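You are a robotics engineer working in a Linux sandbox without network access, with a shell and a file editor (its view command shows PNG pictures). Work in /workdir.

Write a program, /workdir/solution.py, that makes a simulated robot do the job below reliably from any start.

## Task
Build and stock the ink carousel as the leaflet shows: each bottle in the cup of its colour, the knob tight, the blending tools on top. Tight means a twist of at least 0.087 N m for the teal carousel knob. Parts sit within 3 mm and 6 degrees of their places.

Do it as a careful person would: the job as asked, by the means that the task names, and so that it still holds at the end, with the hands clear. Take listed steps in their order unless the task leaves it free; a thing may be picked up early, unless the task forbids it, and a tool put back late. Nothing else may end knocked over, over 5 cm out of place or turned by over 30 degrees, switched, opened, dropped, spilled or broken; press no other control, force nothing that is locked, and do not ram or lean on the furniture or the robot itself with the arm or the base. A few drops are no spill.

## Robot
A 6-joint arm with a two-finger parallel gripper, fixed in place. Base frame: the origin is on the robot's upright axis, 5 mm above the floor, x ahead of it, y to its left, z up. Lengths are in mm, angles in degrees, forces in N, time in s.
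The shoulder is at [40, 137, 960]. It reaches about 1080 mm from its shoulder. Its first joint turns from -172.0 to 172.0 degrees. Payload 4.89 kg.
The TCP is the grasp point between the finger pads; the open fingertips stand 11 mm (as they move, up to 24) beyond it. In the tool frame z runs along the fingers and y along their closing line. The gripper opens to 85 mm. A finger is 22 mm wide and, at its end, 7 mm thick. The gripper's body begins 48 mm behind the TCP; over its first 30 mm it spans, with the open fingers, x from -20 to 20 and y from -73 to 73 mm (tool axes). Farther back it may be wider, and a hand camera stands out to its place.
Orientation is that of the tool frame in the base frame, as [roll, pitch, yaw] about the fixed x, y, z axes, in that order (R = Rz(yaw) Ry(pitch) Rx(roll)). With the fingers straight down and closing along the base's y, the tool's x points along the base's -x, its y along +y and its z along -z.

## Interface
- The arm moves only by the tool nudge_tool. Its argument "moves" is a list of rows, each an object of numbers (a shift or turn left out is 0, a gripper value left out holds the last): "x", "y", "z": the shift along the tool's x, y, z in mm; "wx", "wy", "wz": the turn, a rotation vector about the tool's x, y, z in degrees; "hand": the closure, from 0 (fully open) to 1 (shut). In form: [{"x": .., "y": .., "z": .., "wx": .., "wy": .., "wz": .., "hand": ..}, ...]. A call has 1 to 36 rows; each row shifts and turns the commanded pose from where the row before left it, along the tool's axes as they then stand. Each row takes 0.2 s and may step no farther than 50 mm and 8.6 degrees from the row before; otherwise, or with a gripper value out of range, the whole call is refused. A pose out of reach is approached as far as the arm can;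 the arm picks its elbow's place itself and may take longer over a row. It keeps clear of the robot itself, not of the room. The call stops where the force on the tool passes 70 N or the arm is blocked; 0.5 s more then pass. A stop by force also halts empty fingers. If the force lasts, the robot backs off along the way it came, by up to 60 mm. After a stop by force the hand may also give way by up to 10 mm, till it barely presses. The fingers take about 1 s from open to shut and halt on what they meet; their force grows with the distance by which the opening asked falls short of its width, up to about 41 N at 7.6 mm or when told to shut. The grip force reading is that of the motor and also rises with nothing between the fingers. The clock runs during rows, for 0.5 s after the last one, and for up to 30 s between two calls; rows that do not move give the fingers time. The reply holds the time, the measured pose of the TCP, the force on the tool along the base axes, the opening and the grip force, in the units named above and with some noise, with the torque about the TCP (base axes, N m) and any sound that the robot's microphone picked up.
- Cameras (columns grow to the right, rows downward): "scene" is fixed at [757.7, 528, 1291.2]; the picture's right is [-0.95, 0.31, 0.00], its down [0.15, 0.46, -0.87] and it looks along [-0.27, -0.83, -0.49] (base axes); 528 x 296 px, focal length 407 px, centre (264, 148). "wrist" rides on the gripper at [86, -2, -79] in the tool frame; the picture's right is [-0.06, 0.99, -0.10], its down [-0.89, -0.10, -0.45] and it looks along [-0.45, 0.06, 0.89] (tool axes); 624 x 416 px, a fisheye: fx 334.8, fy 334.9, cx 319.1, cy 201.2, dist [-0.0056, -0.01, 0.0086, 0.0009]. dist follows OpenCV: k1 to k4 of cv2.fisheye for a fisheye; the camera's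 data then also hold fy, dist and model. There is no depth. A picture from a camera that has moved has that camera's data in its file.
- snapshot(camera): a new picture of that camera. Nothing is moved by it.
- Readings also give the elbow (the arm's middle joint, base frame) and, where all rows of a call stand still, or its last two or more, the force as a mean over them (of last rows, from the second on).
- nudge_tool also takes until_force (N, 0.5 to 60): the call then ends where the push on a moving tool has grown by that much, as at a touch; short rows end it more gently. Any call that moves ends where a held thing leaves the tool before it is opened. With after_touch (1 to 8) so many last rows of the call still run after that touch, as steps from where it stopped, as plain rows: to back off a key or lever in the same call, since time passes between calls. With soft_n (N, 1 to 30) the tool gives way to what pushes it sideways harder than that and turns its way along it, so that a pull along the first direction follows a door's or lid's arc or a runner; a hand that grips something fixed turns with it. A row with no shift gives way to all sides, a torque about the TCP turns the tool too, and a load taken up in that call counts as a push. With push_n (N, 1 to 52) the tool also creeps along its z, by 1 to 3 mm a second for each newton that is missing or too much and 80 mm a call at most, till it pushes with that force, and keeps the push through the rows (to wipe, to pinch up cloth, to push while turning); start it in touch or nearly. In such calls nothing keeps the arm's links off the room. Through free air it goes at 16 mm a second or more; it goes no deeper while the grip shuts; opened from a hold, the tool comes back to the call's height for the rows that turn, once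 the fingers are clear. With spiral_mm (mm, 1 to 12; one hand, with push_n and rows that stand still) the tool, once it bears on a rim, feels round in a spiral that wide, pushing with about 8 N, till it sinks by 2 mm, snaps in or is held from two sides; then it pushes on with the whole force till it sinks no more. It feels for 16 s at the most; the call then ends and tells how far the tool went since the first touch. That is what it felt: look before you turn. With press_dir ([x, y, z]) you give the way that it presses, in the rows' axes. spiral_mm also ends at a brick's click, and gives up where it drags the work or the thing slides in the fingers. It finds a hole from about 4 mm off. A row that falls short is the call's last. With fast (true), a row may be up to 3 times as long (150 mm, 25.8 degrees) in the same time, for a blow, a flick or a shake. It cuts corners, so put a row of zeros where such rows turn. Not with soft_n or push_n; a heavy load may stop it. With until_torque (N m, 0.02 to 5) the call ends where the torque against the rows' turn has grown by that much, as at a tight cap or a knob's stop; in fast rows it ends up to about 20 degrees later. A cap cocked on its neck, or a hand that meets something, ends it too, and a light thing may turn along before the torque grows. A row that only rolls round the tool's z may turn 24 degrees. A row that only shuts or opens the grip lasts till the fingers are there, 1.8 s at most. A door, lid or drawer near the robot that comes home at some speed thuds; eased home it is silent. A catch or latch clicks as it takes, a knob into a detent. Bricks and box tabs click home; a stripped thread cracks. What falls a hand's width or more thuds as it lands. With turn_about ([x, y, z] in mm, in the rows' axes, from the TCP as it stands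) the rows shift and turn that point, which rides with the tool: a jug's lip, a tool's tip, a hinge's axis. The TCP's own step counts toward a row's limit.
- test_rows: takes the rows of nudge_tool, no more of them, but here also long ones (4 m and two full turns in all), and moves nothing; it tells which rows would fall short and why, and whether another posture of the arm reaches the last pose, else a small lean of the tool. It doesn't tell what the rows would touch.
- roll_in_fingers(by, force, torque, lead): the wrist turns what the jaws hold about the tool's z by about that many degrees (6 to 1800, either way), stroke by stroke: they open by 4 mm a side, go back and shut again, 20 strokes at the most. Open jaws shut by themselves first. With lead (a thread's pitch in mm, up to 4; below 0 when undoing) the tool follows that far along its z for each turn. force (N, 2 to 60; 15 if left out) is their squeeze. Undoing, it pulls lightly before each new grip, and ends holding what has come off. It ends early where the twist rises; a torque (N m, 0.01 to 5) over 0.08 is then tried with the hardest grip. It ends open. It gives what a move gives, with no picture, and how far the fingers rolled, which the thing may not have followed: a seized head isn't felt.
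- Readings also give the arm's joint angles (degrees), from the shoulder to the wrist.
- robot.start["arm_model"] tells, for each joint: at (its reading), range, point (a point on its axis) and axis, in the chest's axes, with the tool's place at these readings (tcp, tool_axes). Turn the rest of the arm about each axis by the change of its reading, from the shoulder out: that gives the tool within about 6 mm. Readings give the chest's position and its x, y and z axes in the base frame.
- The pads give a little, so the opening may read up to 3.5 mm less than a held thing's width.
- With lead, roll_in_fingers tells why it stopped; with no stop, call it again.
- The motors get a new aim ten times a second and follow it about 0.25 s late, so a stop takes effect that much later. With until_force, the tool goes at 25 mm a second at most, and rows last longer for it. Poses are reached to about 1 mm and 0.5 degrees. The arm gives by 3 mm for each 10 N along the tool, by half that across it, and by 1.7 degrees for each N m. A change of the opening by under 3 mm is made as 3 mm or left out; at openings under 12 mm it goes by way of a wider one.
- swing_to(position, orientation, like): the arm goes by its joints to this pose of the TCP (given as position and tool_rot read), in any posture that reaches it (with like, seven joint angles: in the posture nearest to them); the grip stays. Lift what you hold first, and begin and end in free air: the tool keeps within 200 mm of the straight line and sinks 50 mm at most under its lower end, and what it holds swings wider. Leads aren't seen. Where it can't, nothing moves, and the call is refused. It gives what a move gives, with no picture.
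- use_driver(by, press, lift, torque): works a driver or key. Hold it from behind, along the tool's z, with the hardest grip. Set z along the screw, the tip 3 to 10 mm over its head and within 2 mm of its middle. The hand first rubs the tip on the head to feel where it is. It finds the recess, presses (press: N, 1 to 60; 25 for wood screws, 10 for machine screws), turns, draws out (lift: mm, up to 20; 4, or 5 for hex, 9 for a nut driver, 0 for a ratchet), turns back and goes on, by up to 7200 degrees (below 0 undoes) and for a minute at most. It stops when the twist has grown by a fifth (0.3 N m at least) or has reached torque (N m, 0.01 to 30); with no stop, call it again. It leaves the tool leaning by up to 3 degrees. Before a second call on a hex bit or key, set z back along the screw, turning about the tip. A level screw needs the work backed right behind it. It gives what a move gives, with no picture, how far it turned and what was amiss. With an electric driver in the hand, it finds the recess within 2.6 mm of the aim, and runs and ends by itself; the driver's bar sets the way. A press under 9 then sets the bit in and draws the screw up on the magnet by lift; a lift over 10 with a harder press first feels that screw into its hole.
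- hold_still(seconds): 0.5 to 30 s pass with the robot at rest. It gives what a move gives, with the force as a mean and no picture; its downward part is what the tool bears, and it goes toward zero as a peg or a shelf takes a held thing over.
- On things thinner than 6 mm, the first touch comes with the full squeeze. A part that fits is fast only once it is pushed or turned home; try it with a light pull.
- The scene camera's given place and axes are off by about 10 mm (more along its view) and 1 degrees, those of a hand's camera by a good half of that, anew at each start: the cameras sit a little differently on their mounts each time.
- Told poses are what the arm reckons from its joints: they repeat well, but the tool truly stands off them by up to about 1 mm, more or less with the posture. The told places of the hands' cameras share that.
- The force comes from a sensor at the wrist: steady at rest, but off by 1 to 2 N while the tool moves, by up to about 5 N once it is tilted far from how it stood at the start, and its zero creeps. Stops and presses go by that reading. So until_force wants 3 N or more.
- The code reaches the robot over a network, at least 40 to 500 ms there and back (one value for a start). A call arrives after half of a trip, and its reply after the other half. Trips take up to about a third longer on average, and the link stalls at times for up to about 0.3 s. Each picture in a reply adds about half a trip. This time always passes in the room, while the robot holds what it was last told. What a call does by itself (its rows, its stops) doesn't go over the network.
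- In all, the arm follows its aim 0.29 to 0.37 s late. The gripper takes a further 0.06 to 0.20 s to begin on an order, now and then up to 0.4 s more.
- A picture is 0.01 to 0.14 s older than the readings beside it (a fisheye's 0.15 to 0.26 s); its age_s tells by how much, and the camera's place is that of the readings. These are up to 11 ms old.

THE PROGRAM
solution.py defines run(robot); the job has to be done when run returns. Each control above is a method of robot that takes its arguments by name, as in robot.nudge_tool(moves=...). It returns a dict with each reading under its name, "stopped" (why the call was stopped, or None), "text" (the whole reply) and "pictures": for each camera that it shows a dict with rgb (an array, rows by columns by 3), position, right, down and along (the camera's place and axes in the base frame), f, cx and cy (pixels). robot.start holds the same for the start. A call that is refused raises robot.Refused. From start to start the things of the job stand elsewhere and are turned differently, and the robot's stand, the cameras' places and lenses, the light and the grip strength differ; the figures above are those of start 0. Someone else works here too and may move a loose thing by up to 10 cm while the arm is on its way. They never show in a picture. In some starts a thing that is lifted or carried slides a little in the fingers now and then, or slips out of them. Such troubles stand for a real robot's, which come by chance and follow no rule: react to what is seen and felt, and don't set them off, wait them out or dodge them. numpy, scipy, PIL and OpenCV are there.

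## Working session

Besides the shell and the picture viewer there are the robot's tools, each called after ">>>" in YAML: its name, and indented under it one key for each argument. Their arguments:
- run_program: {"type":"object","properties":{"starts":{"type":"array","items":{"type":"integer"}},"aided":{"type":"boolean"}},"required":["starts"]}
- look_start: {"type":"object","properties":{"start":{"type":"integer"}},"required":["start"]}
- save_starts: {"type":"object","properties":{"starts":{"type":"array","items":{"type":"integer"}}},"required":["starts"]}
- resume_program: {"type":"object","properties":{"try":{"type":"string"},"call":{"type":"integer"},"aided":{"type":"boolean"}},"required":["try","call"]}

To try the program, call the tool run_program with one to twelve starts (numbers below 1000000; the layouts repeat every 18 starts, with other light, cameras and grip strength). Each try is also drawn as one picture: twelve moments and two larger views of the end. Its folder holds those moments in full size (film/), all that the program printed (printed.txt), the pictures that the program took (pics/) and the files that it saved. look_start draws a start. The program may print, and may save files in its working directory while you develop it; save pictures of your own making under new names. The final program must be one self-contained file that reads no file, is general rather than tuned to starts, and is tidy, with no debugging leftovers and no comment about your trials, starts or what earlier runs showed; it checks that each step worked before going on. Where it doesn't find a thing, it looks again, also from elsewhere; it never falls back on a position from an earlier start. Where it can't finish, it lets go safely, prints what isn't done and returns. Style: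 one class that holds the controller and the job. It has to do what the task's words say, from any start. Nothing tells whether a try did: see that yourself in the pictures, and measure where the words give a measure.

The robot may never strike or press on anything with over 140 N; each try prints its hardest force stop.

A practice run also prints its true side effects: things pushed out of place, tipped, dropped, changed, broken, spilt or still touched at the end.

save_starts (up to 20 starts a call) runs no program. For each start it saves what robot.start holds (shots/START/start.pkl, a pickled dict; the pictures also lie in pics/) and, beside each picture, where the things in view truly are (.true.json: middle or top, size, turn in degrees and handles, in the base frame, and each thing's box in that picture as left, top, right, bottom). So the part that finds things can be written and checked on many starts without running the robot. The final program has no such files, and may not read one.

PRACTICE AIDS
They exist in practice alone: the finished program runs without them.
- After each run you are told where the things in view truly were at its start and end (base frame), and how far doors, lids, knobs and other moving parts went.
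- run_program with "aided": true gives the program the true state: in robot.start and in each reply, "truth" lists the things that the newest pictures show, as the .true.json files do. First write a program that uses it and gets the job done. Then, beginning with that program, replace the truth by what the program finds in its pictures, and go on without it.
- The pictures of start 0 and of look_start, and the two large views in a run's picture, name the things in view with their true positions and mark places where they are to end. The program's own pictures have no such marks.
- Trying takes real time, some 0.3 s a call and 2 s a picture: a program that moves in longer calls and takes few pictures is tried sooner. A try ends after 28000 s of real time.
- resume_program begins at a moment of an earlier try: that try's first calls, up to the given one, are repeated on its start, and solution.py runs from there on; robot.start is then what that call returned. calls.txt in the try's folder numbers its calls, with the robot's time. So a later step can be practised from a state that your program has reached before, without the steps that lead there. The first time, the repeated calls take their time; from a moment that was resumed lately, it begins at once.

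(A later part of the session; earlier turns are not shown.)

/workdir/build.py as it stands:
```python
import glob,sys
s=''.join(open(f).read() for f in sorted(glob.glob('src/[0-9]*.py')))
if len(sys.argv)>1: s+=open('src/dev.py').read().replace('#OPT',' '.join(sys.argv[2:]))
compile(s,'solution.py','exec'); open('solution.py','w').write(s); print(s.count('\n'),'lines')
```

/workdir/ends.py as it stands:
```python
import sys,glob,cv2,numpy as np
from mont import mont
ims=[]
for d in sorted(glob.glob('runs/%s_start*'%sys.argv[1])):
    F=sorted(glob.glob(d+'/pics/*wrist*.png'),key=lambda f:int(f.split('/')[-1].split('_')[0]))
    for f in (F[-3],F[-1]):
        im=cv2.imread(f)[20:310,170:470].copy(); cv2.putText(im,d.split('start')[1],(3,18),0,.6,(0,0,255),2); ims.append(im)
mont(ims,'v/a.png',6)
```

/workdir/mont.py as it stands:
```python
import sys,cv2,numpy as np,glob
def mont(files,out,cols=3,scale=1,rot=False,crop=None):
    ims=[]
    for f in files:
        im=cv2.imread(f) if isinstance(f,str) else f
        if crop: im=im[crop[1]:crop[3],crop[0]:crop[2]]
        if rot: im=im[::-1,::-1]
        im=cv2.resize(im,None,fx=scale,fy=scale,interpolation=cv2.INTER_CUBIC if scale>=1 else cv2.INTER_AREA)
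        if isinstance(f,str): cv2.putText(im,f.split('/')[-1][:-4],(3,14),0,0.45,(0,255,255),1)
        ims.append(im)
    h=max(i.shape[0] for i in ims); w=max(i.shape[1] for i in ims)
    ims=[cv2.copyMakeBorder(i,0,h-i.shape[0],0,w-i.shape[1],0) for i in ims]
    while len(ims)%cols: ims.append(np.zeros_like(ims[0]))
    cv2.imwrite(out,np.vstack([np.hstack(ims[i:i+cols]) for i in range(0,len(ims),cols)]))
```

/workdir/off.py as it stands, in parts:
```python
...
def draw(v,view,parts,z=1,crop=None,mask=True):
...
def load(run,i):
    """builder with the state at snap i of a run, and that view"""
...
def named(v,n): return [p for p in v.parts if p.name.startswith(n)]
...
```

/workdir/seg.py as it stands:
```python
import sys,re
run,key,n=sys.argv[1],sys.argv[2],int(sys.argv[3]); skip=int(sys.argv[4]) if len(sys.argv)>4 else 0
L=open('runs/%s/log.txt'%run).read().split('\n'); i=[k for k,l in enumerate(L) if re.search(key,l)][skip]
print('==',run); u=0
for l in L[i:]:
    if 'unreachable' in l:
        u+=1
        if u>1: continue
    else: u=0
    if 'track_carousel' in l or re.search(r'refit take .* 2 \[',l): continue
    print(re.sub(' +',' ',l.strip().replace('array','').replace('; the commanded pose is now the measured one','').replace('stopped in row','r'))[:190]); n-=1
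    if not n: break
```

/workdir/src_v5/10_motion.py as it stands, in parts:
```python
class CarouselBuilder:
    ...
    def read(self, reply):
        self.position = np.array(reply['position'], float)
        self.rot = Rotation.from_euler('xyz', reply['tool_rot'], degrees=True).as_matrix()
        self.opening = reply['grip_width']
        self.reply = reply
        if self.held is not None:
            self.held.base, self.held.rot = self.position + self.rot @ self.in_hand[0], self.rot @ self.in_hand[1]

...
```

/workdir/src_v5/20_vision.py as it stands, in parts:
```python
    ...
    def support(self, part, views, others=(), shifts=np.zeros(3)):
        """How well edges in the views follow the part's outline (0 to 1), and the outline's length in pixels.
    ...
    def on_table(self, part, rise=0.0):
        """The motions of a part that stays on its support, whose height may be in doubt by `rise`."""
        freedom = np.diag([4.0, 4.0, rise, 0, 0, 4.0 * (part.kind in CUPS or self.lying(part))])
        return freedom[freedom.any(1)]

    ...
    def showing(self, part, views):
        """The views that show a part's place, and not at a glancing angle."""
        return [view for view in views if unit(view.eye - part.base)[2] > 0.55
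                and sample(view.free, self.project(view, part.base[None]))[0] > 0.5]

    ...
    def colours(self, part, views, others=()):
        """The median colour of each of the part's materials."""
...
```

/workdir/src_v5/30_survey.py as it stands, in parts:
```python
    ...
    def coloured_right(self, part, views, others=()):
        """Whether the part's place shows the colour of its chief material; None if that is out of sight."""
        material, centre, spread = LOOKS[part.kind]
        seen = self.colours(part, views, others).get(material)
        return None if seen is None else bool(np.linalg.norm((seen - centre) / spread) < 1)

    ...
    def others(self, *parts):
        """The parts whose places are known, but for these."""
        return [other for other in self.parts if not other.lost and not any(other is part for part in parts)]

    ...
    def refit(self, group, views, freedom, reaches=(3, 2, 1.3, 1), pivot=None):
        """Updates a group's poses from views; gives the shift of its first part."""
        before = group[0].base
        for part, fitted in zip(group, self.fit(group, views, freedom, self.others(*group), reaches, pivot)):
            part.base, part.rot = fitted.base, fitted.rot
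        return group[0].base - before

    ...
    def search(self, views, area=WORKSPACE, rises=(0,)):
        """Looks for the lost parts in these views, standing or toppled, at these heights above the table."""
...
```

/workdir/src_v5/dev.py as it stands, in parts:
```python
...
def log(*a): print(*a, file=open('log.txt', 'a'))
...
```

View /workdir/v/a.png

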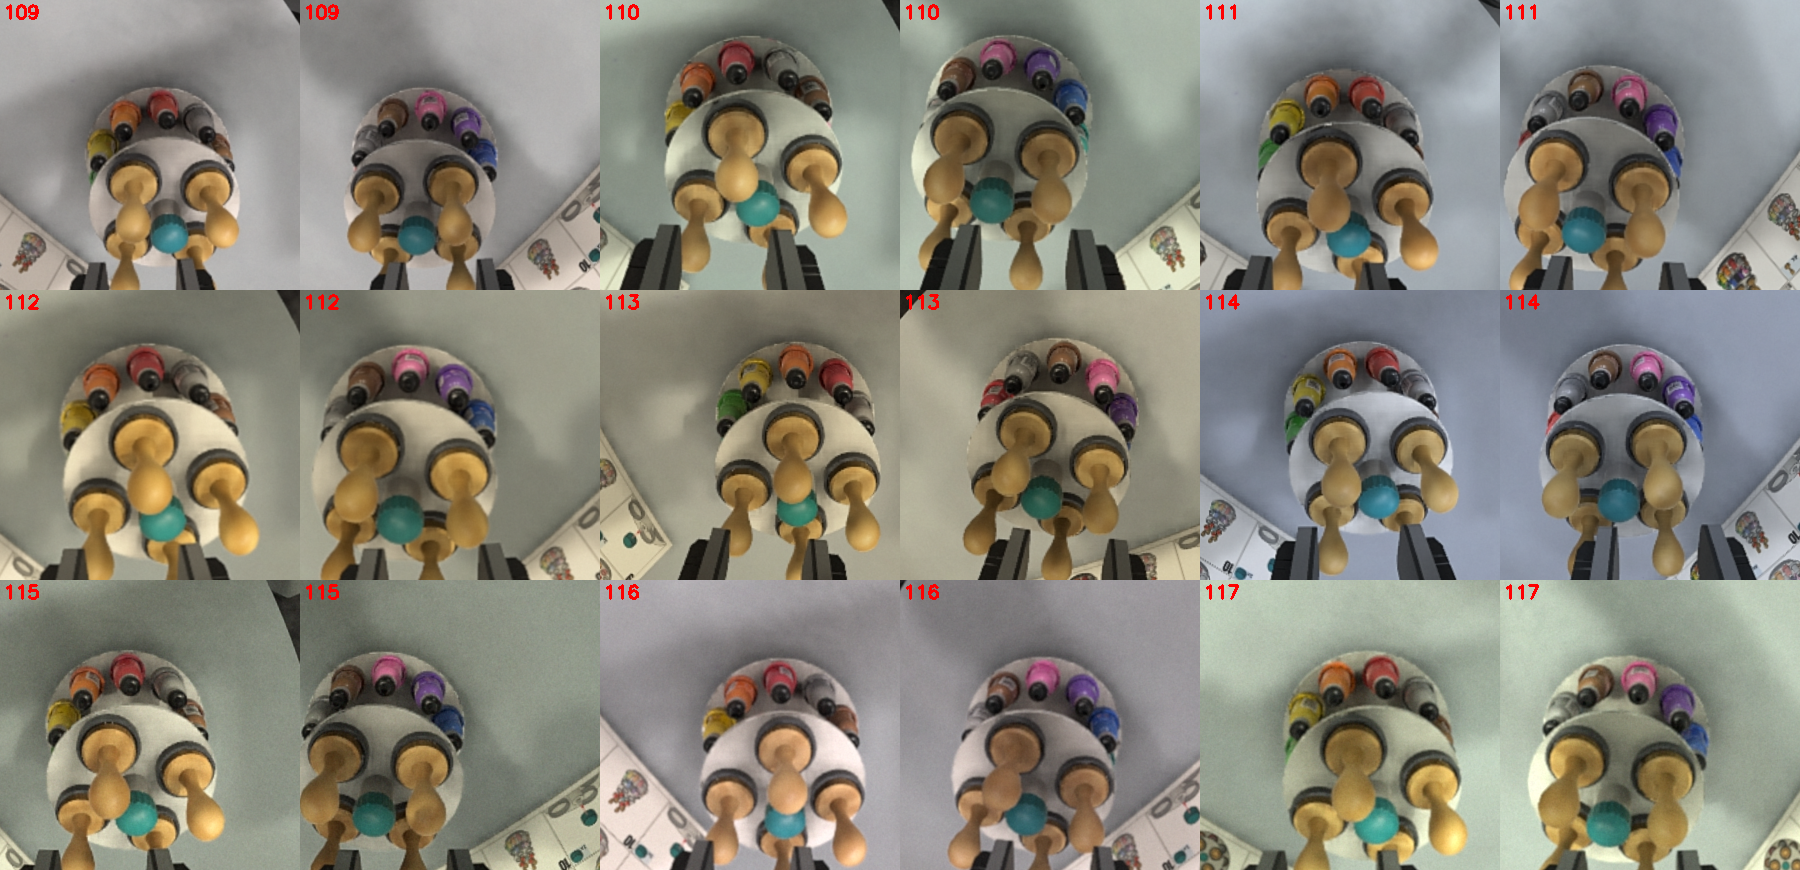

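```bash
cd /workdir && python - <<'E'
import re,glob
for f in sorted(glob.glob('runs/028*/log.txt')):
    L=open(f).read().split('\n'); i=[k for k,l in enumerate(L) if 'NOTE tighten' in l][-1]; j=max(k for k in range(i) if 'torque grew' in L[k])
    print(f[14:17],' '.join('%s@%s'%re.search(r' T (\S+) .*j6 (\S+)',l).groups() for l in L[j:i]))
E
python seg.py 028_start114 '^PLAN large' 34 | cut -c1-130 | tail -12; grep -n track_carousel runs/028_start114/log.txt | sed -n 1,9p;  grep -n track_carousel runs/028_start112/log.txt | sed -n 1,10p; cat off.py
```

```text
109 -0.08@-29.1 0.1@-28.8 0.08@-28.4 0.09@-27.6 0.08@-27.2 0.08@-26.3 0.09@-26.0 0.1@-25.3 0.1@-24.9 0.48@-24.7
110 -0.06@-7.8 0.04@-7.5 0.04@-7.1 0.03@-6.6 0.05@-5.6 0.06@-5.1 0.07@-4.7 0.07@-4.0 0.07@-3.6 0.09@-2.6 0.09@-2.2 0.09@-1.5 0.08@-1.1 0.07@-0.2 0.08@0.2 0.08@0.6 0.09@1.5 0.08@1.9 0.09@2.5 0.08@3.2 0.07@3.6 0.09@4.5 0.09@4.9 0.09@5.6 0.12@5.9 0.43@6.2
111 -0.05@-88.9 0.02@-88.5 0.03@-88.1 0.04@-87.3 0.05@-86.9 0.04@-86.1 0.05@-85.7 -0.02@-84.9 0.06@-84.6 0.02@-83.7 0.06@-83.4 0.07@-82.5 0.08@-82.1 0.08@-81.5 0.08@-80.7 0.09@-80.4 0.1@-79.4 0.08@-79.1 0.1@-78.4 0.1@-77.8 0.09@-77.2 0.1@-76.8 0.1@-75.9 0.1@-75.6 0.11@-74.7 0.11@-74.3 0.11@-73.7 0.11@-73.1 0.1@-72.5 0.11@-71.8 0.11@-71.4 0.11@-70.5 0.1@-70.2 0.2@-69.5
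112 -0.05@44.0 0.09@44.3 0.08@44.7 0.08@45.7 0.08@46.1 0.08@46.8 0.08@47.2 0.09@47.9 0.1@48.5 0.12@48.8 0.36@49.3
113 -0.05@-112.4 0.09@-112.2 0.08@-111.9 0.09@-111.0 0.09@-110.6 0.1@-109.7 0.1@-109.4 0.1@-109.0 0.1@-108.1 0.1@-107.8 0.11@-106.9 0.11@-106.6 0.11@-105.7 0.11@-105.4 0.12@-104.5 0.11@-104.1 0.11@-103.5 0.11@-102.9 0.12@-102.0 0.12@-101.7 0.11@-101.1 0.11@-100.4 0.2@-100.0 0.46@-99.8
114 -0.05@-41.9 0.09@-42.5 0.09@-42.1 0.09@-41.6 0.1@-40.6 0.08@-40.3 0.1@-39.4 0.11@-39.0 0.11@-38.5 0.11@-38.1 0.11@-37.2 0.1@-36.9 0.11@-35.9 0.11@-35.6 0.28@-35.4
115 -0.06@-109.4 0.1@-109.2 0.1@-108.6 0.1@-107.9 0.09@-107.6 0.08@-106.7 0.08@-106.3 0.1@-105.4 0.09@-105.1 0.1@-104.2 0.1@-103.9 0.1@-103.1 0.09@-102.7 0.11@-101.9 0.11@-101.6 0.09@-100.8 0.1@-100.4 0.11@-99.6 0.1@-99.3 0.11@-98.4 0.12@-97.9 0.1@-97.0 0.2@-96.8 0.37@-96.5
116 -0.05@-128.4 0.05@-127.9 0.04@-127.4 0.04@-126.8 0.08@-126.3 0.03@-125.7 0.09@-125.3 0.1@-124.5 0.08@-123.8 0.03@-123.3 0.11@-122.9 0.12@-121.9 0.05@-121.5 0.11@-121.0 0.1@-120.3 0.11@-119.6 0.08@-119.2 0.04@-118.4 0.07@-118.0 0.11@-117.3 0.27@-116.9
117 -0.08@-97.4 0.08@-97.3 0.07@-96.9 0.07@-96.0 0.08@-95.6 0.08@-95.0 0.09@-94.4 0.08@-93.8 0.06@-93.2 0.05@-92.7 0.06@-91.8 0.07@-91.4 0.02@-90.9 0.07@-90.3 0.1@-89.7 0.09@-89.1 0.09@-88.2 0.07@-87.8 0.11@-87.3 0.09@-86.6 0.08@-86.2 0.08@-85.3 0.06@-84.8 0.1@-84.2 0.09@-83.6 0.08@-83.0 0.08@-82.4 0.08@-81.9 0.07@-81.0 0.09@-80.7 0.09@-79.8 0.09@-79.3 0.23@-79.1
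refit seated pink bottle 1 [-0.4 0.3 0. ] sup 0.71 204
FOUND grey bottle [ 609.5 -566.9 732.9] [0. 0. 1.] 0.61 pic 45
PLAN purple bottle [ 455.5 -349. 732.9] r574 -> [ 611.7 -434.2 761.7] [([-54., 0.]), ([-22.4, 0. ])] 0.1s pic 46 t 317.1
refit take purple bottle 1 [-0.3 0. 0. ] sup 0.72 386
hold True w 15.5 sup 0.47 276 pic 48
hold True w 15.5 sup 0.47 276 pic 49
steady [-0.1 -0.3 -0.4] True [ 611.7 -434.6 848.1]
lower True [-0.6 -0.3 -1.5]
refit seated purple bottle 1 [-0.2 0.1 0. ] sup 0.64 202
FOUND grey bottle [ 609.5 -566.6 732.9] [0. 0. 1.] 0.61 pic 54
PLAN blue bottle [ 905.1 -371.7 732.9] r978 -> [ 620.7 -473.2 761.7] [([-36., -15.]), ([-112.6, -15. ])] 0.1s pic 55 t 380.0
refit take blue bottle 1 [-0.8 0.6 0. ] sup 0.79 416
2:    refit track_carousel foot 1 [-0.3  0.7  0. ] sup 0.79 682 
8:    refit track_carousel foot 2 [-0.2 -0.9  1.3] sup 0.62 786 
13:    refit track_carousel foot 1 [0.2 0.7 0. ] sup 0.80 672 
21:    refit track_carousel foot 2 [ 0.2 -1.1  0.2] sup 0.63 174 
31:    refit track_carousel large tray 1 [0.1 0.7 0. ] sup -0.06 3766 
33:    refit track_carousel large tray 1 [ 0.3 -0.4  0. ] sup 0.78 3769 
41:    refit track_carousel large tray 2 [-0.4  0.1  1.1] sup 0.73 3612 
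44:    refit track_carousel large tray 1 [ 0.3 -0.1  0. ] sup 0.77 3616 
52:    refit track_carousel large tray 2 [-0.4  0.2  0.8] sup 0.76 4701 
2:    refit track_carousel foot 1 [0.6 0.6 0. ] sup 0.77 771 
8:    refit track_carousel foot 1 [0. 0. 0.] sup 0.80 759 
17:    refit track_carousel foot 2 [-0.  -0.1  0.9] sup 0.66 859 
21:    refit track_carousel foot 1 [-0.3 -0.2  0. ] sup 0.81 746 
28:    refit track_carousel foot 2 [0.7 0.2 0.1] sup 0.42 163 
32:    refit track_carousel large tray 1 [-0.2  1.5  0. ] sup 0.19 4169 
34:    refit track_carousel large tray 1 [ 0.2 -0.3  0. ] sup 0.77 4229 
41:    refit track_carousel large tray 2 [-0.1  0.2  1.1] sup 0.70 3722 
44:    refit track_carousel large tray 1 [-0.1 -0.8  0. ] sup 0.75 4109 
51:    refit track_carousel large tray 2 [-0.1  0.7  0.8] sup 0.73 5011 
import pickle, time, sys, numpy as np
np.set_printoptions(suppress=True,precision=2,linewidth=200)
import glob
exec(''.join(open(f).read() for f in sorted(glob.glob('src/[0-9]*.py'))))
from mont import mont
def data(k):
    d='runs/%s_start%d/'%('007' if k<12 else '008' if k<18 else '017',k)
    return pickle.load(open(d+'log.pkl','rb')),pickle.load(open(d+'truth.pkl','rb'))
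_sh={}
def new():
    v=CarouselBuilder.__new__(CarouselBuilder); v.parts=[]; v.held=None; v.mount=np.zeros(6); v.scale=1.0; v.table=740.0
    if not _sh: _sh.update({k:v.build_shape(k) for k in SECTIONS})
    v.shapes=_sh; return v
def draw(v,view,parts,z=1,crop=None,mask=True):
    im=view.rgb[:,:,::-1].copy()
    if mask: im[view.free<0.5]=im[view.free<0.5]//2+np.uint8([60,0,0])
    im=cv2.resize(im,None,fx=z,fy=z,interpolation=cv2.INTER_CUBIC); Q=[]
    for p in parts:
        q=((v.outline_in(p,view,[o for o in parts if o is not p])[1]+.5)*z).astype(int); Q.append(q)
        for a in q: cv2.circle(im,tuple(map(int,a)),1 if z>2 else 0,(0,255,0),-1)
    if crop:
        c=((v.project(view,v.middle(parts[0]))+.5)*z).astype(int); r=crop*z
        im=cv2.copyMakeBorder(im,r,r,r,r,0)[max(c[1],0):max(c[1],0)+2*r,max(c[0],0):max(c[0],0)+2*r]
    return im
import copy, os
RUNS={}
def load(run,i):
    """builder with the state at snap i of a run, and that view"""
    if run not in RUNS:
        RUNS[run]=(pickle.load(open('runs/%s/log.pkl'%run,'rb')),sorted(glob.glob('runs/%s/pics/*wrist*.png'%run),key=lambda f:int(f.split('/')[-1].split('_')[0])))
    L,F=RUNS[run]; c=dict(L[i]); F=F[len(F)-len(L):]
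    c['rgb']=cv2.imread(F[i])[:,:,::-1].copy()
    v=new(); v.mount,v.table,v.scale,parts=c['state'][:4]; v.parts=copy.deepcopy(parts)
    v.position,v.rot,v.opening=c['p'],c['R'],c['w']
    if v.parts: v.foot=v.of_kind('foot')[0]
    if c['held']: v.hold(v.parts[c['held'][0]])
    return v,v.make_view(c,c['p'],c['R'],c['w']),c
def named(v,n): return [p for p in v.parts if p.name.startswith(n)]
def areas(v,run):
    places=[p.base[:2] for p in load(run,14)[0].parts]
    v.work_area=ConvexHull(places).equations
    v.open_area=ConvexHull(places + [polar(350, azimuth_of(p) + a)[:2] for p in places for a in (-40, 40)]).equations
    v.reachable=lambda w:True; v.failures=[]
```

```bash
cd /workdir && cat > t24.py <<'E'
from off import *
run='028_start114'; ims=[]
for i in range(13,95):
    v,view,c=load(run,i)
    g=named(v,'grey')[0]
    if c['by']!='look_from' or g.lost or g.mounted or not v.showing(g,[view]): continue
    if i+1<95 and named(load(run,i+1)[0],'grey')[0].lost:
        s0=v.support(g,[view],v.others(g)); sh=v.refit([g],[view],v.on_table(g))
        print(i,s0,sh,v.support(g,[view],v.others(g)),v.support(g,[view]),v.coloured_right(g,[view],v.others(g)),v.colours(g,[view],v.others(g)).get('black'))
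        ims.append(draw(v,view,[g]+v.others(g),3,50))
mont(ims,'v/a.png',4)
E
python t24.py
```

```text
18 (np.float64(0.3017841563026899), np.float64(131.43173415863612)) [0.12 0.29 0.  ] (np.float64(0.30697813773376204), np.float64(131.4425394950189)) (np.float64(0.30697813773376204), np.float64(131.4425394950189)) True [-0.88 -0.    0.02]
32 (np.float64(0.176140314084065), np.float64(84.31487383605608)) [ 0.02 -0.11  0.  ] (np.float64(0.17017961944400561), np.float64(83.17926755791541)) (np.float64(0.17017961944400561), np.float64(83.17926755791541)) None None
41 (np.float64(0.18059101205054212), np.float64(101.3998230817015)) [ 0.03 -0.18  0.  ] (np.float64(0.1932061690982534), np.float64(100.1364024655658)) (np.float64(0.1932061690982534), np.float64(100.1364024655658)) True [-1.01  0.02  0.02]
50 (np.float64(0.1285900886445297), np.float64(97.81129917268136)) [ 0.25 -0.48  0.  ] (np.float64(0.15396962042740683), np.float64(97.78922304257271)) (np.float64(0.15396962042740683), np.float64(97.78922304257271)) True [-1.02  0.01 -0.  ]
59 (np.float64(0.22173372433433675), np.float64(106.3894030145703)) [ 0.18 -0.66  0.  ] (np.float64(0.2315135608220594), np.float64(105.40891317715054)) (np.float64(0.2315135608220594), np.float64(105.40891317715054)) True [-1.13  0.01  0.01]
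68 (np.float64(0.22968597740396585), np.float64(102.38423626454032)) [-0.08 -0.52  0.  ] (np.float64(0.2507104122531726), np.float64(102.33012593838406)) (np.float64(0.2507104122531726), np.float64(102.33012593838406)) True [-0.95  0.01  0.02]
83 (np.float64(0.28567774437485655), np.float64(80.61580533073108)) [-0.   -0.49  0.  ] (np.float64(0.30765921122167134), np.float64(79.75296914214242)) (np.float64(0.2218428000915047), np.float64(98.81666915388264)) True [-1.03 -0.    0.01]
```

View /workdir/v/a.png

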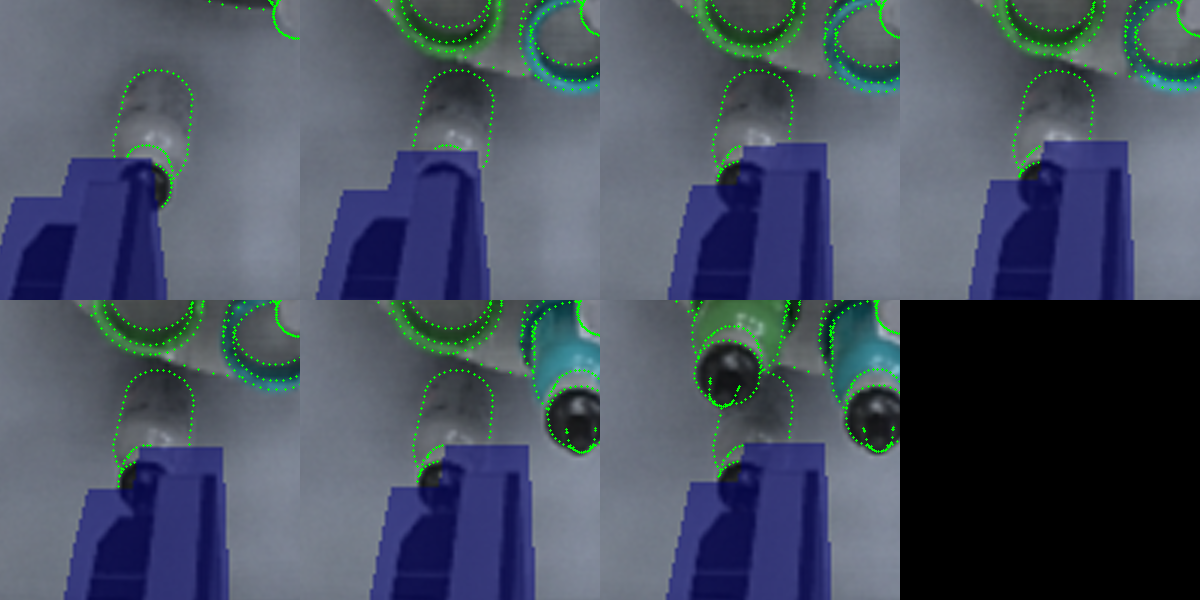

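```bash
cd /workdir && python build.py && python -c "import solution" && grep -n -i -E "open\(|pickle|truth|debug|log\(|start [0-9]" solution.py; tail -22 solution.py; md5sum solution.py
```

```text
1648 lines
456:        level = np.log(image + 40)
666:            values.append(np.log(sample(view.smooth, pixels[keep]) + 8) - self.table_colour(view, part))
680:        change = np.log((sample(view.smooth, pixels) + 20) / (sample(earlier_view.smooth, old_pixels) + 20))
690:        values = np.log((sample(view.smooth, pixels[showing]) if showing.any() else view.smooth[view.free > 0]) + 8)
            way = [(np.r_[self.position[:2], max(self.position[2], height - 60)], self.rot),
                   (polar(520, azimuth, height), pointing(azimuth))]
            if self.reachable(way):
                self.move(way)

    def run(self):
        for action in (self.build, self.stand_back):
            try:
                action()
            except Exception as trouble:
                print('Stopped:', trouble)
        missing = [part.name for part in self.parts if not part.mounted]
        if not self.carousel():
            print('Not done: nothing has been built.')
        elif missing:
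            print('Not done, still to be put in place:', ', '.join(missing))
        else:
            print('The carousel is built and stocked.')


def run(robot):
    CarouselBuilder(robot).run()
8baafbe713333d0c8c769ecc4a2cc03e  solution.py
```

>>> run_program:
  starts: [118,119,120,121,122,123,124,125,126]

```text
start 118: the program ran to its end; ended at 1399 s after 709 calls; force stops 0; side effects: none; picture: runs/029_start118/film.png
truly, at the start (base frame, mm): carousel foot middle [375.0, -564.0, 824.0], turned -140.0 degrees; large carousel tray middle [181.0, -666.0, 753.0], turned -135.0 degrees; black spacer tube middle [334.0, -926.0, 766.0], turned 129.0 degrees; small carousel tray middle [3.0, -778.0, 749.0], turned -126.0 degrees; brass glide ring middle [704.0, -409.0, 739.0], turned 178.0 degrees; brass glide ring middle [285.0, -478.0, 739.0], turned -138.0 degrees; sealed red ink bottle middle [515.0, -514.0, 772.0], turned -151.0 degrees; sealed orange ink bottle middle [584.0, -366.0, 772.0], turned -35.0 degrees; sealed yellow ink bottle middle [446.0, -661.0, 772.0], turned 99.0 degrees; sealed green ink bottle middle [252.0, -913.0, 772.0], turned 41.0 degrees; sealed teal ink bottle middle [238.0, -514.0, 772.0], turned 89.0 degrees; sealed blue ink bottle middle [317.0, -402.0, 772.0], turned -31.0 degrees; sealed purple ink bottle middle [134.0, -988.0, 772.0], turned -97.0 degrees; sealed pink ink bottle middle [566.0, -215.0, 772.0], turned 67.0 degrees; sealed brown ink bottle middle [493.0, -553.0, 772.0], turned -136.0 degrees; sealed grey ink bottle middle [282.0, -777.0, 772.0], turned 150.0 degrees
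truly, at the end (base frame, mm): carousel foot middle [376.0, -564.0, 824.0], turned -140.0 degrees; large carousel tray middle [376.0, -564.0, 779.0], turned -118.0 degrees; black spacer tube middle [376.0, -564.0, 830.0], turned 138.0 degrees; small carousel tray middle [375.0, -563.0, 886.0], turned -90.0 degrees; sealed red ink bottle middle [316.0, -533.0, 803.0], turned -157.0 degrees; sealed orange ink bottle middle [309.0, -574.0, 803.0], turned -32.0 degrees; sealed yellow ink bottle middle [328.0, -612.0, 803.0], turned 158.0 degrees; sealed green ink bottle middle [365.0, -632.0, 803.0], turned 140.0 degrees; sealed teal ink bottle middle [407.0, -625.0, 803.0], turned 79.0 degrees; sealed blue ink bottle middle [438.0, -596.0, 803.0], turned -28.0 degrees; sealed pink ink bottle middle [426.0, -516.0, 803.0], turned 22.0 degrees; sealed brown ink bottle middle [388.0, -496.0, 803.0], turned -40.0 degrees; sealed grey ink bottle middle [346.0, -503.0, 803.0], turned 138.0 degrees; wooden blending tool middle [407.0, -533.0, 916.0], turned 146.0 degrees; wooden blending tool middle [407.0, -594.0, 916.0], turned 153.0 degrees; wooden blending tool middle [345.0, -595.0, 916.0], turned -22.0 degrees
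The knob is tight at 0.21 N m.
The carousel is built and stocked.

start 119: the program ran to its end; ended at 1299 s after 714 calls; force stops 0; side effects: none; picture: runs/029_start119/film.png
truly, at the start (base frame, mm): carousel foot middle [582.0, -430.0, 827.0], turned -115.0 degrees; large carousel tray middle [338.0, -754.0, 761.0], turned -106.0 degrees; black spacer tube middle [457.0, -432.0, 773.0], turned -50.0 degrees; small carousel tray middle [453.0, -624.0, 757.0], turned -114.0 degrees; brass glide ring middle [675.0, -164.0, 747.0], turned -7.0 degrees; brass glide ring middle [900.0, -273.0, 747.0], turned -79.0 degrees; sealed red ink bottle middle [603.0, -672.0, 778.0], turned -45.0 degrees; sealed orange ink bottle middle [754.0, -440.0, 778.0], turned -156.0 degrees; sealed yellow ink bottle middle [658.0, -613.0, 778.0], turned -148.0 degrees; sealed green ink bottle middle [642.0, -268.0, 778.0], turned 72.0 degrees; sealed teal ink bottle middle [690.0, -112.0, 778.0], turned 67.0 degrees; sealed blue ink bottle middle [535.0, -179.0, 778.0], turned 40.0 degrees; sealed purple ink bottle middle [523.0, -325.0, 778.0], turned -81.0 degrees; sealed pink ink bottle middle [584.0, -849.0, 778.0], turned -41.0 degrees; sealed brown ink bottle middle [808.0, -232.0, 778.0], turned 72.0 degrees; sealed grey ink bottle middle [526.0, -828.0, 778.0], turned 110.0 degrees
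truly, at the end (base frame, mm): carousel foot middle [583.0, -430.0, 827.0], turned -116.0 degrees; large carousel tray middle [583.0, -430.0, 785.0], turned -82.0 degrees; black spacer tube middle [583.0, -430.0, 833.0], turned -41.0 degrees; small carousel tray middle [583.0, -430.0, 885.0], turned -96.0 degrees; sealed red ink bottle middle [519.0, -439.0, 807.0], turned -30.0 degrees; sealed orange ink bottle middle [536.0, -475.0, 807.0], turned -118.0 degrees; sealed yellow ink bottle middle [572.0, -494.0, 807.0], turned 130.0 degrees; sealed green ink bottle middle [612.0, -487.0, 807.0], turned 7.0 degrees; sealed teal ink bottle middle [640.0, -460.0, 807.0], turned 23.0 degrees; sealed blue ink bottle middle [646.0, -421.0, 807.0], turned 30.0 degrees; sealed purple ink bottle middle [629.0, -386.0, 807.0], turned -45.0 degrees; sealed pink ink bottle middle [594.0, -367.0, 807.0], turned -24.0 degrees; sealed brown ink bottle middle [556.0, -372.0, 807.0], turned 109.0 degrees; sealed grey ink bottle middle [527.0, -400.0, 807.0], turned 129.0 degrees; wooden blending tool middle [609.0, -462.0, 913.0], turned 176.0 degrees; wooden blending tool middle [552.0, -456.0, 913.0], turned -38.0 degrees
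The knob is tight at 0.47 N m.
The carousel is built and stocked.

start 120: the program ran to its end; ended at 1454 s after 857 calls; force stops 0; side effects: none; picture: runs/029_start120/film.png
truly, at the start (base frame, mm): carousel foot middle [349.0, -654.0, 811.0], turned 134.0 degrees; large carousel tray middle [-25.0, -755.0, 748.0], turned -145.0 degrees; black spacer tube middle [707.0, -479.0, 760.0], turned -137.0 degrees; small carousel tray middle [175.0, -719.0, 744.0], turned -144.0 degrees; brass glide ring middle [495.0, -561.0, 735.0], turned 172.0 degrees; brass glide ring middle [376.0, -456.0, 735.0], turned 148.0 degrees; sealed red ink bottle middle [400.0, -527.0, 764.0], turned 151.0 degrees; sealed orange ink bottle middle [618.0, -522.0, 764.0], turned 44.0 degrees; sealed yellow ink bottle middle [586.0, -563.0, 764.0], turned -65.0 degrees; sealed green ink bottle middle [142.0, -888.0, 764.0], turned 89.0 degrees; sealed teal ink bottle middle [23.0, -912.0, 764.0], turned 29.0 degrees; sealed blue ink bottle middle [381.0, -786.0, 764.0], turned -34.0 degrees; sealed purple ink bottle middle [213.0, -1009.0, 764.0], turned -43.0 degrees; sealed pink ink bottle middle [698.0, -308.0, 764.0], turned -120.0 degrees; sealed brown ink bottle middle [638.0, -399.0, 764.0], turned 95.0 degrees; sealed grey ink bottle middle [572.0, -684.0, 764.0], turned -41.0 degrees
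truly, at the end (base frame, mm): carousel foot middle [350.0, -654.0, 811.0], turned 134.0 degrees; large carousel tray middle [350.0, -655.0, 771.0], turned -111.0 degrees; black spacer tube middle [350.0, -655.0, 817.0], turned -171.0 degrees; small carousel tray middle [350.0, -655.0, 867.0], turned -138.0 degrees; sealed red ink bottle middle [293.0, -633.0, 793.0], turned 148.0 degrees; sealed orange ink bottle middle [290.0, -671.0, 793.0], turned 59.0 degrees; sealed green ink bottle middle [347.0, -717.0, 793.0], turned 51.0 degrees; sealed teal ink bottle middle [383.0, -707.0, 793.0], turned -180.0 degrees; sealed blue ink bottle middle [407.0, -678.0, 793.0], turned -27.0 degrees; sealed purple ink bottle middle [410.0, -640.0, 793.0], turned -36.0 degrees; sealed pink ink bottle middle [389.0, -608.0, 793.0], turned -158.0 degrees; sealed brown ink bottle middle [353.0, -593.0, 793.0], turned 179.0 degrees; sealed grey ink bottle middle [316.0, -603.0, 793.0], turned -75.0 degrees; wooden blending tool middle [352.0, -616.0, 894.0], turned 104.0 degrees; wooden blending tool middle [348.0, -694.0, 894.0], turned -87.0 degrees; wooden blending tool middle [311.0, -652.0, 894.0], turned 7.0 degrees
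The knob is tight at 0.21 N m.
The carousel is built and stocked.

start 121: the program ran to its end; ended at 1378 s after 701 calls; force stops 0; side effects: none; picture: runs/029_start121/film.png
truly, at the start (base frame, mm): carousel foot middle [433.0, -639.0, 829.0], turned -138.0 degrees; large carousel tray middle [255.0, -697.0, 763.0], turned -166.0 degrees; black spacer tube middle [186.0, -974.0, 775.0], turned 114.0 degrees; small carousel tray middle [53.0, -828.0, 759.0], turned 147.0 degrees; brass glide ring middle [599.0, -477.0, 749.0], turned -26.0 degrees; brass glide ring middle [644.0, -653.0, 749.0], turned -71.0 degrees; sealed red ink bottle middle [714.0, -604.0, 780.0], turned -5.0 degrees; sealed orange ink bottle middle [298.0, -905.0, 780.0], turned 92.0 degrees; sealed yellow ink bottle middle [329.0, -509.0, 780.0], turned -108.0 degrees; sealed green ink bottle middle [493.0, -541.0, 780.0], turned 47.0 degrees; sealed teal ink bottle middle [85.0, -956.0, 780.0], turned -122.0 degrees; sealed blue ink bottle middle [274.0, -860.0, 780.0], turned -133.0 degrees; sealed purple ink bottle middle [487.0, -461.0, 780.0], turned 138.0 degrees; sealed pink ink bottle middle [787.0, -661.0, 780.0], turned 125.0 degrees; sealed brown ink bottle middle [395.0, -481.0, 780.0], turned -69.0 degrees; sealed grey ink bottle middle [642.0, -575.0, 780.0], turned 106.0 degrees
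truly, at the end (base frame, mm): carousel foot middle [433.0, -637.0, 829.0], turned -140.0 degrees; large carousel tray middle [433.0, -637.0, 787.0], turned -160.0 degrees; black spacer tube middle [433.0, -637.0, 835.0], turned 131.0 degrees; small carousel tray middle [433.0, -637.0, 888.0], turned 173.0 degrees; sealed red ink bottle middle [411.0, -577.0, 810.0], turned -58.0 degrees; sealed orange ink bottle middle [379.0, -601.0, 810.0], turned 92.0 degrees; sealed yellow ink bottle middle [369.0, -639.0, 810.0], turned -91.0 degrees; sealed green ink bottle middle [382.0, -677.0, 810.0], turned 92.0 degrees; sealed blue ink bottle middle [456.0, -697.0, 810.0], turned -157.0 degrees; sealed pink ink bottle middle [498.0, -635.0, 810.0], turned 92.0 degrees; sealed brown ink bottle middle [484.0, -597.0, 810.0], turned -66.0 degrees; sealed grey ink bottle middle [451.0, -575.0, 810.0], turned 21.0 degrees; wooden blending tool middle [465.0, -613.0, 916.0], turned 135.0 degrees; wooden blending tool middle [401.0, -662.0, 916.0], turned 32.0 degrees; wooden blending tool middle [408.0, -604.0, 916.0], turned -18.0 degrees; wooden blending tool middle [458.0, -670.0, 916.0], turned -65.0 degrees
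The knob is tight at 0.42 N m.
The carousel is built and stocked.

start 122: the program ran to its end; ended at 1662 s after 814 calls; force stops 0; side effects: none; picture: runs/029_start122/film.png
truly, at the start (base frame, mm): carousel foot middle [208.0, -508.0, 824.0], turned 91.0 degrees; large carousel tray middle [78.0, -691.0, 758.0], turned -128.0 degrees; black spacer tube middle [34.0, -950.0, 770.0], turned -47.0 degrees; small carousel tray middle [-92.0, -819.0, 754.0], turned -155.0 degrees; brass glide ring middle [686.0, -347.0, 745.0], turned -52.0 degrees; brass glide ring middle [696.0, -593.0, 745.0], turned 79.0 degrees; sealed red ink bottle middle [573.0, -465.0, 775.0], turned -167.0 degrees; sealed orange ink bottle middle [473.0, -369.0, 775.0], turned 164.0 degrees; sealed yellow ink bottle middle [676.0, -670.0, 775.0], turned 28.0 degrees; sealed green ink bottle middle [128.0, -821.0, 775.0], turned -111.0 degrees; sealed teal ink bottle middle [529.0, -407.0, 775.0], turned -116.0 degrees; sealed blue ink bottle middle [341.0, -615.0, 775.0], turned -11.0 degrees; sealed purple ink bottle middle [500.0, -316.0, 775.0], turned 51.0 degrees; sealed pink ink bottle middle [294.0, -798.0, 775.0], turned -128.0 degrees; sealed brown ink bottle middle [433.0, -688.0, 775.0], turned 84.0 degrees; sealed grey ink bottle middle [308.0, -410.0, 775.0], turned -16.0 degrees
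truly, at the end (base frame, mm): carousel foot middle [207.0, -508.0, 824.0], turned 91.0 degrees; large carousel tray middle [208.0, -509.0, 782.0], turned -122.0 degrees; black spacer tube middle [207.0, -508.0, 830.0], turned -38.0 degrees; small carousel tray middle [207.0, -509.0, 882.0], turned -135.0 degrees; sealed red ink bottle middle [153.0, -475.0, 805.0], turned 161.0 degrees; sealed orange ink bottle middle [144.0, -513.0, 805.0], turned 169.0 degrees; sealed yellow ink bottle middle [159.0, -550.0, 805.0], turned 46.0 degrees; sealed green ink bottle middle [193.0, -572.0, 805.0], turned -151.0 degrees; sealed teal ink bottle middle [232.0, -569.0, 805.0], turned -177.0 degrees; sealed blue ink bottle middle [262.0, -542.0, 805.0], turned -13.0 degrees; sealed purple ink bottle middle [272.0, -504.0, 805.0], turned 56.0 degrees; sealed pink ink bottle middle [257.0, -468.0, 805.0], turned -133.0 degrees; sealed brown ink bottle middle [223.0, -447.0, 805.0], turned 125.0 degrees; sealed grey ink bottle middle [184.0, -449.0, 805.0], turned -48.0 degrees; wooden blending tool middle [167.0, -509.0, 910.0], turned -109.0 degrees; wooden blending tool middle [207.0, -468.0, 910.0], turned 105.0 degrees
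The knob is tight at 0.44 N m.
The carousel is built and stocked.

start 123: the program ran to its end; ended at 1567 s after 802 calls; force stops 0; side effects: none; picture: runs/029_start123/film.png
truly, at the start (base frame, mm): carousel foot middle [442.0, -547.0, 831.0], turned -71.0 degrees; large carousel tray middle [110.0, -772.0, 760.0], turned -129.0 degrees; black spacer tube middle [455.0, -408.0, 773.0], turned 93.0 degrees; small carousel tray middle [275.0, -722.0, 756.0], turned -153.0 degrees; brass glide ring middle [836.0, -281.0, 746.0], turned -42.0 degrees; brass glide ring middle [628.0, -394.0, 746.0], turned -102.0 degrees; sealed red ink bottle middle [626.0, -664.0, 779.0], turned 111.0 degrees; sealed orange ink bottle middle [562.0, -618.0, 779.0], turned 139.0 degrees; sealed yellow ink bottle middle [716.0, -577.0, 779.0], turned -78.0 degrees; sealed green ink bottle middle [758.0, -511.0, 779.0], turned -19.0 degrees; sealed teal ink bottle middle [731.0, -354.0, 779.0], turned 112.0 degrees; sealed blue ink bottle middle [289.0, -894.0, 779.0], turned 15.0 degrees; sealed purple ink bottle middle [596.0, -488.0, 779.0], turned -154.0 degrees; sealed pink ink bottle middle [535.0, -724.0, 779.0], turned 99.0 degrees; sealed brown ink bottle middle [507.0, -637.0, 779.0], turned -29.0 degrees; sealed grey ink bottle middle [652.0, -588.0, 779.0], turned -162.0 degrees
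truly, at the end (base frame, mm): carousel foot middle [442.0, -547.0, 831.0], turned -71.0 degrees; large carousel tray middle [443.0, -548.0, 786.0], turned -96.0 degrees; black spacer tube middle [442.0, -547.0, 837.0], turned 93.0 degrees; small carousel tray middle [442.0, -547.0, 893.0], turned -135.0 degrees; sealed red ink bottle middle [375.0, -542.0, 810.0], turned 105.0 degrees; sealed orange ink bottle middle [384.0, -583.0, 810.0], turned 177.0 degrees; sealed yellow ink bottle middle [415.0, -611.0, 810.0], turned -164.0 degrees; sealed green ink bottle middle [458.0, -615.0, 810.0], turned -79.0 degrees; sealed teal ink bottle middle [494.0, -593.0, 810.0], turned 80.0 degrees; sealed blue ink bottle middle [510.0, -555.0, 810.0], turned -16.0 degrees; sealed purple ink bottle middle [502.0, -514.0, 810.0], turned -124.0 degrees; sealed pink ink bottle middle [470.0, -486.0, 810.0], turned 94.0 degrees; sealed brown ink bottle middle [429.0, -481.0, 810.0], turned -16.0 degrees; sealed grey ink bottle middle [392.0, -502.0, 810.0], turned -173.0 degrees; wooden blending tool middle [443.0, -504.0, 923.0], turned 38.0 degrees; wooden blending tool middle [399.0, -547.0, 923.0], turned -146.0 degrees
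The knob is tight at 0.32 N m.
The carousel is built and stocked.

start 124: the program ran to its end; ended at 1435 s after 737 calls; force stops 0; side effects: none; picture: runs/029_start124/film.png
truly, at the start (base frame, mm): carousel foot middle [648.0, -203.0, 822.0], turned 71.0 degrees; large carousel tray middle [550.0, -423.0, 749.0], turned -69.0 degrees; black spacer tube middle [500.0, -259.0, 763.0], turned -19.0 degrees; small carousel tray middle [505.0, -633.0, 745.0], turned -174.0 degrees; brass glide ring middle [775.0, 2.0, 735.0], turned 111.0 degrees; brass glide ring middle [637.0, 122.0, 735.0], turned -34.0 degrees; sealed red ink bottle middle [577.0, 47.0, 769.0], turned 67.0 degrees; sealed orange ink bottle middle [528.0, 1.0, 769.0], turned 64.0 degrees; sealed yellow ink bottle middle [627.0, -33.0, 769.0], turned -61.0 degrees; sealed green ink bottle middle [710.0, -412.0, 769.0], turned 120.0 degrees; sealed teal ink bottle middle [709.0, 230.0, 769.0], turned -89.0 degrees; sealed blue ink bottle middle [656.0, -603.0, 769.0], turned -19.0 degrees; sealed purple ink bottle middle [741.0, -608.0, 769.0], turned 39.0 degrees; sealed pink ink bottle middle [698.0, 158.0, 769.0], turned -117.0 degrees; sealed brown ink bottle middle [798.0, -240.0, 769.0], turned 140.0 degrees; sealed grey ink bottle middle [678.0, -532.0, 769.0], turned -61.0 degrees
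truly, at the end (base frame, mm): carousel foot middle [669.0, -274.0, 822.0], turned 72.0 degrees; large carousel tray middle [670.0, -274.0, 776.0], turned -52.0 degrees; black spacer tube middle [670.0, -274.0, 829.0], turned -10.0 degrees; small carousel tray middle [670.0, -274.0, 886.0], turned -147.0 degrees; sealed red ink bottle middle [615.0, -317.0, 801.0], turned 59.0 degrees; sealed orange ink bottle middle [650.0, -341.0, 801.0], turned 102.0 degrees; sealed green ink bottle middle [729.0, -315.0, 801.0], turned 105.0 degrees; sealed teal ink bottle middle [740.0, -273.0, 801.0], turned -132.0 degrees; sealed blue ink bottle middle [726.0, -232.0, 801.0], turned 21.0 degrees; sealed purple ink bottle middle [690.0, -207.0, 801.0], turned 59.0 degrees; sealed pink ink bottle middle [646.0, -209.0, 801.0], turned -152.0 degrees; sealed brown ink bottle middle [612.0, -235.0, 801.0], turned 115.0 degrees; sealed grey ink bottle middle [600.0, -277.0, 801.0], turned -50.0 degrees; wooden blending tool middle [714.0, -284.0, 917.0], turned 83.0 degrees; wooden blending tool middle [661.0, -319.0, 917.0], turned -142.0 degrees; wooden blending tool middle [680.0, -230.0, 917.0], turned -57.0 degrees
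The knob is tight at 0.50 N m.
The carousel is built and stocked.

start 125: the program ran to its end; ended at 1351 s after 736 calls; force stops 0; side effects: none; picture: runs/029_start125/film.png
truly, at the start (base frame, mm): carousel foot middle [387.0, -557.0, 836.0], turned -33.0 degrees; large carousel tray middle [170.0, -689.0, 766.0], turned -115.0 degrees; black spacer tube middle [278.0, -891.0, 779.0], turned 26.0 degrees; small carousel tray middle [-9.0, -789.0, 762.0], turned 130.0 degrees; brass glide ring middle [618.0, -487.0, 752.0], turned 154.0 degrees; brass glide ring middle [600.0, -225.0, 752.0], turned 92.0 degrees; sealed red ink bottle middle [97.0, -873.0, 784.0], turned -29.0 degrees; sealed orange ink bottle middle [368.0, -789.0, 784.0], turned 74.0 degrees; sealed yellow ink bottle middle [751.0, -546.0, 784.0], turned -99.0 degrees; sealed green ink bottle middle [589.0, -442.0, 784.0], turned 21.0 degrees; sealed teal ink bottle middle [528.0, -645.0, 784.0], turned -84.0 degrees; sealed blue ink bottle middle [368.0, -413.0, 784.0], turned 40.0 degrees; sealed purple ink bottle middle [61.0, -966.0, 784.0], turned 139.0 degrees; sealed pink ink bottle middle [448.0, -672.0, 784.0], turned -87.0 degrees; sealed brown ink bottle middle [476.0, -437.0, 784.0], turned -74.0 degrees; sealed grey ink bottle middle [580.0, -606.0, 784.0], turned 52.0 degrees
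truly, at the end (base frame, mm): carousel foot middle [387.0, -557.0, 836.0], turned -33.0 degrees; large carousel tray middle [387.0, -557.0, 791.0], turned -90.0 degrees; black spacer tube middle [387.0, -557.0, 842.0], turned 36.0 degrees; small carousel tray middle [387.0, -557.0, 897.0], turned 165.0 degrees; sealed red ink bottle middle [320.0, -556.0, 815.0], turned 16.0 degrees; sealed orange ink bottle middle [332.0, -596.0, 815.0], turned 137.0 degrees; sealed yellow ink bottle middle [366.0, -621.0, 815.0], turned 172.0 degrees; sealed green ink bottle middle [408.0, -621.0, 815.0], turned -24.0 degrees; sealed teal ink bottle middle [442.0, -596.0, 815.0], turned -93.0 degrees; sealed blue ink bottle middle [455.0, -557.0, 815.0], turned 58.0 degrees; sealed purple ink bottle middle [443.0, -518.0, 815.0], turned 155.0 degrees; sealed pink ink bottle middle [408.0, -493.0, 815.0], turned -87.0 degrees; sealed brown ink bottle middle [367.0, -492.0, 815.0], turned -12.0 degrees; sealed grey ink bottle middle [333.0, -516.0, 815.0], turned 43.0 degrees; wooden blending tool middle [425.0, -536.0, 927.0], turned 81.0 degrees; wooden blending tool middle [350.0, -579.0, 927.0], turned -46.0 degrees
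The knob is tight at 0.33 N m.
The carousel is built and stocked.

start 126: the program ran to its end; ended at 1420 s after 737 calls; force stops 0; side effects: none; picture: runs/029_start126/film.png
truly, at the start (base frame, mm): carousel foot middle [524.0, -292.0, 816.0], turned 66.0 degrees; large carousel tray middle [286.0, -641.0, 752.0], turned -137.0 degrees; black spacer tube middle [636.0, -100.0, 764.0], turned -161.0 degrees; small carousel tray middle [365.0, -500.0, 748.0], turned -110.0 degrees; brass glide ring middle [635.0, -207.0, 739.0], turned -93.0 degrees; brass glide ring middle [396.0, -308.0, 739.0], turned -24.0 degrees; sealed red ink bottle middle [701.0, -134.0, 769.0], turned 41.0 degrees; sealed orange ink bottle middle [666.0, -47.0, 769.0], turned 0.0 degrees; sealed yellow ink bottle middle [468.0, -185.0, 769.0], turned 106.0 degrees; sealed green ink bottle middle [429.0, -826.0, 769.0], turned -140.0 degrees; sealed teal ink bottle middle [852.0, -212.0, 769.0], turned 62.0 degrees; sealed blue ink bottle middle [662.0, -294.0, 769.0], turned 109.0 degrees; sealed purple ink bottle middle [553.0, -52.0, 769.0], turned -92.0 degrees; sealed pink ink bottle middle [484.0, -92.0, 769.0], turned 34.0 degrees; sealed brown ink bottle middle [432.0, -666.0, 769.0], turned 32.0 degrees; sealed grey ink bottle middle [615.0, 27.0, 769.0], turned 164.0 degrees
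truly, at the end (base frame, mm): carousel foot middle [523.0, -292.0, 816.0], turned 66.0 degrees; large carousel tray middle [524.0, -293.0, 775.0], turned -98.0 degrees; black spacer tube middle [524.0, -293.0, 822.0], turned -179.0 degrees; small carousel tray middle [524.0, -293.0, 873.0], turned -82.0 degrees; sealed red ink bottle middle [462.0, -284.0, 797.0], turned 17.0 degrees; sealed orange ink bottle middle [469.0, -322.0, 797.0], turned -8.0 degrees; sealed yellow ink bottle middle [496.0, -348.0, 797.0], turned 162.0 degrees; sealed green ink bottle middle [535.0, -354.0, 797.0], turned -41.0 degrees; sealed teal ink bottle middle [569.0, -336.0, 797.0], turned 10.0 degrees; sealed blue ink bottle middle [585.0, -301.0, 797.0], turned 102.0 degrees; sealed purple ink bottle middle [578.0, -264.0, 797.0], turned -100.0 degrees; sealed pink ink bottle middle [551.0, -237.0, 797.0], turned -2.0 degrees; sealed brown ink bottle middle [513.0, -232.0, 797.0], turned 97.0 degrees; sealed grey ink bottle middle [479.0, -249.0, 797.0], turned 93.0 degrees; wooden blending tool middle [492.0, -269.0, 900.0], turned 73.0 degrees; wooden blending tool middle [500.0, -324.0, 900.0], turned 104.0 degrees
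The knob is tight at 0.30 N m.
The carousel is built and stocked.
```

```bash
cd /workdir; md5sum solution.py; python ends.py 029; for d in runs/029_start*; do echo $d $(ls $d/pics | grep -c 'wrist.*png'); done; ls runs/029_start120; ls runs/029_start120/pics | head -4; cut -d' ' -f4- runs/029_start120/calls.txt | sort | uniq -c; cat runs/029_start120/pics/$(ls runs/029_start120/pics | grep json | sed -n 5p)
```

```text
8baafbe713333d0c8c769ecc4a2cc03e  solution.py
runs/029_start118 140
runs/029_start119 140
runs/029_start120 167
runs/029_start121 140
runs/029_start122 159
runs/029_start123 157
runs/029_start124 145
runs/029_start125 141
runs/029_start126 141
calls.txt
film
film.png
pics
printed.txt
solution.py
000_scene.json
000_scene.png
000_wrist.json
000_wrist.png
     24 hold_still
    506 nudge_tool
    166 snapshot
    161 test_rows
{"position": [425.7, -328.0, 1150.9], "right": [0.9709, 0.2393, 0.0091], "down": [0.2015, -0.8367, 0.5093], "along": [0.1295, -0.4926, -0.8606], "f": 307.2, "cx": 311.4, "cy": 200.0, "fy": 307.3, "dist": [-0.019, -0.0037, 0.007, 0.0003], "model": "fisheye", "age_s": 0.241}
```

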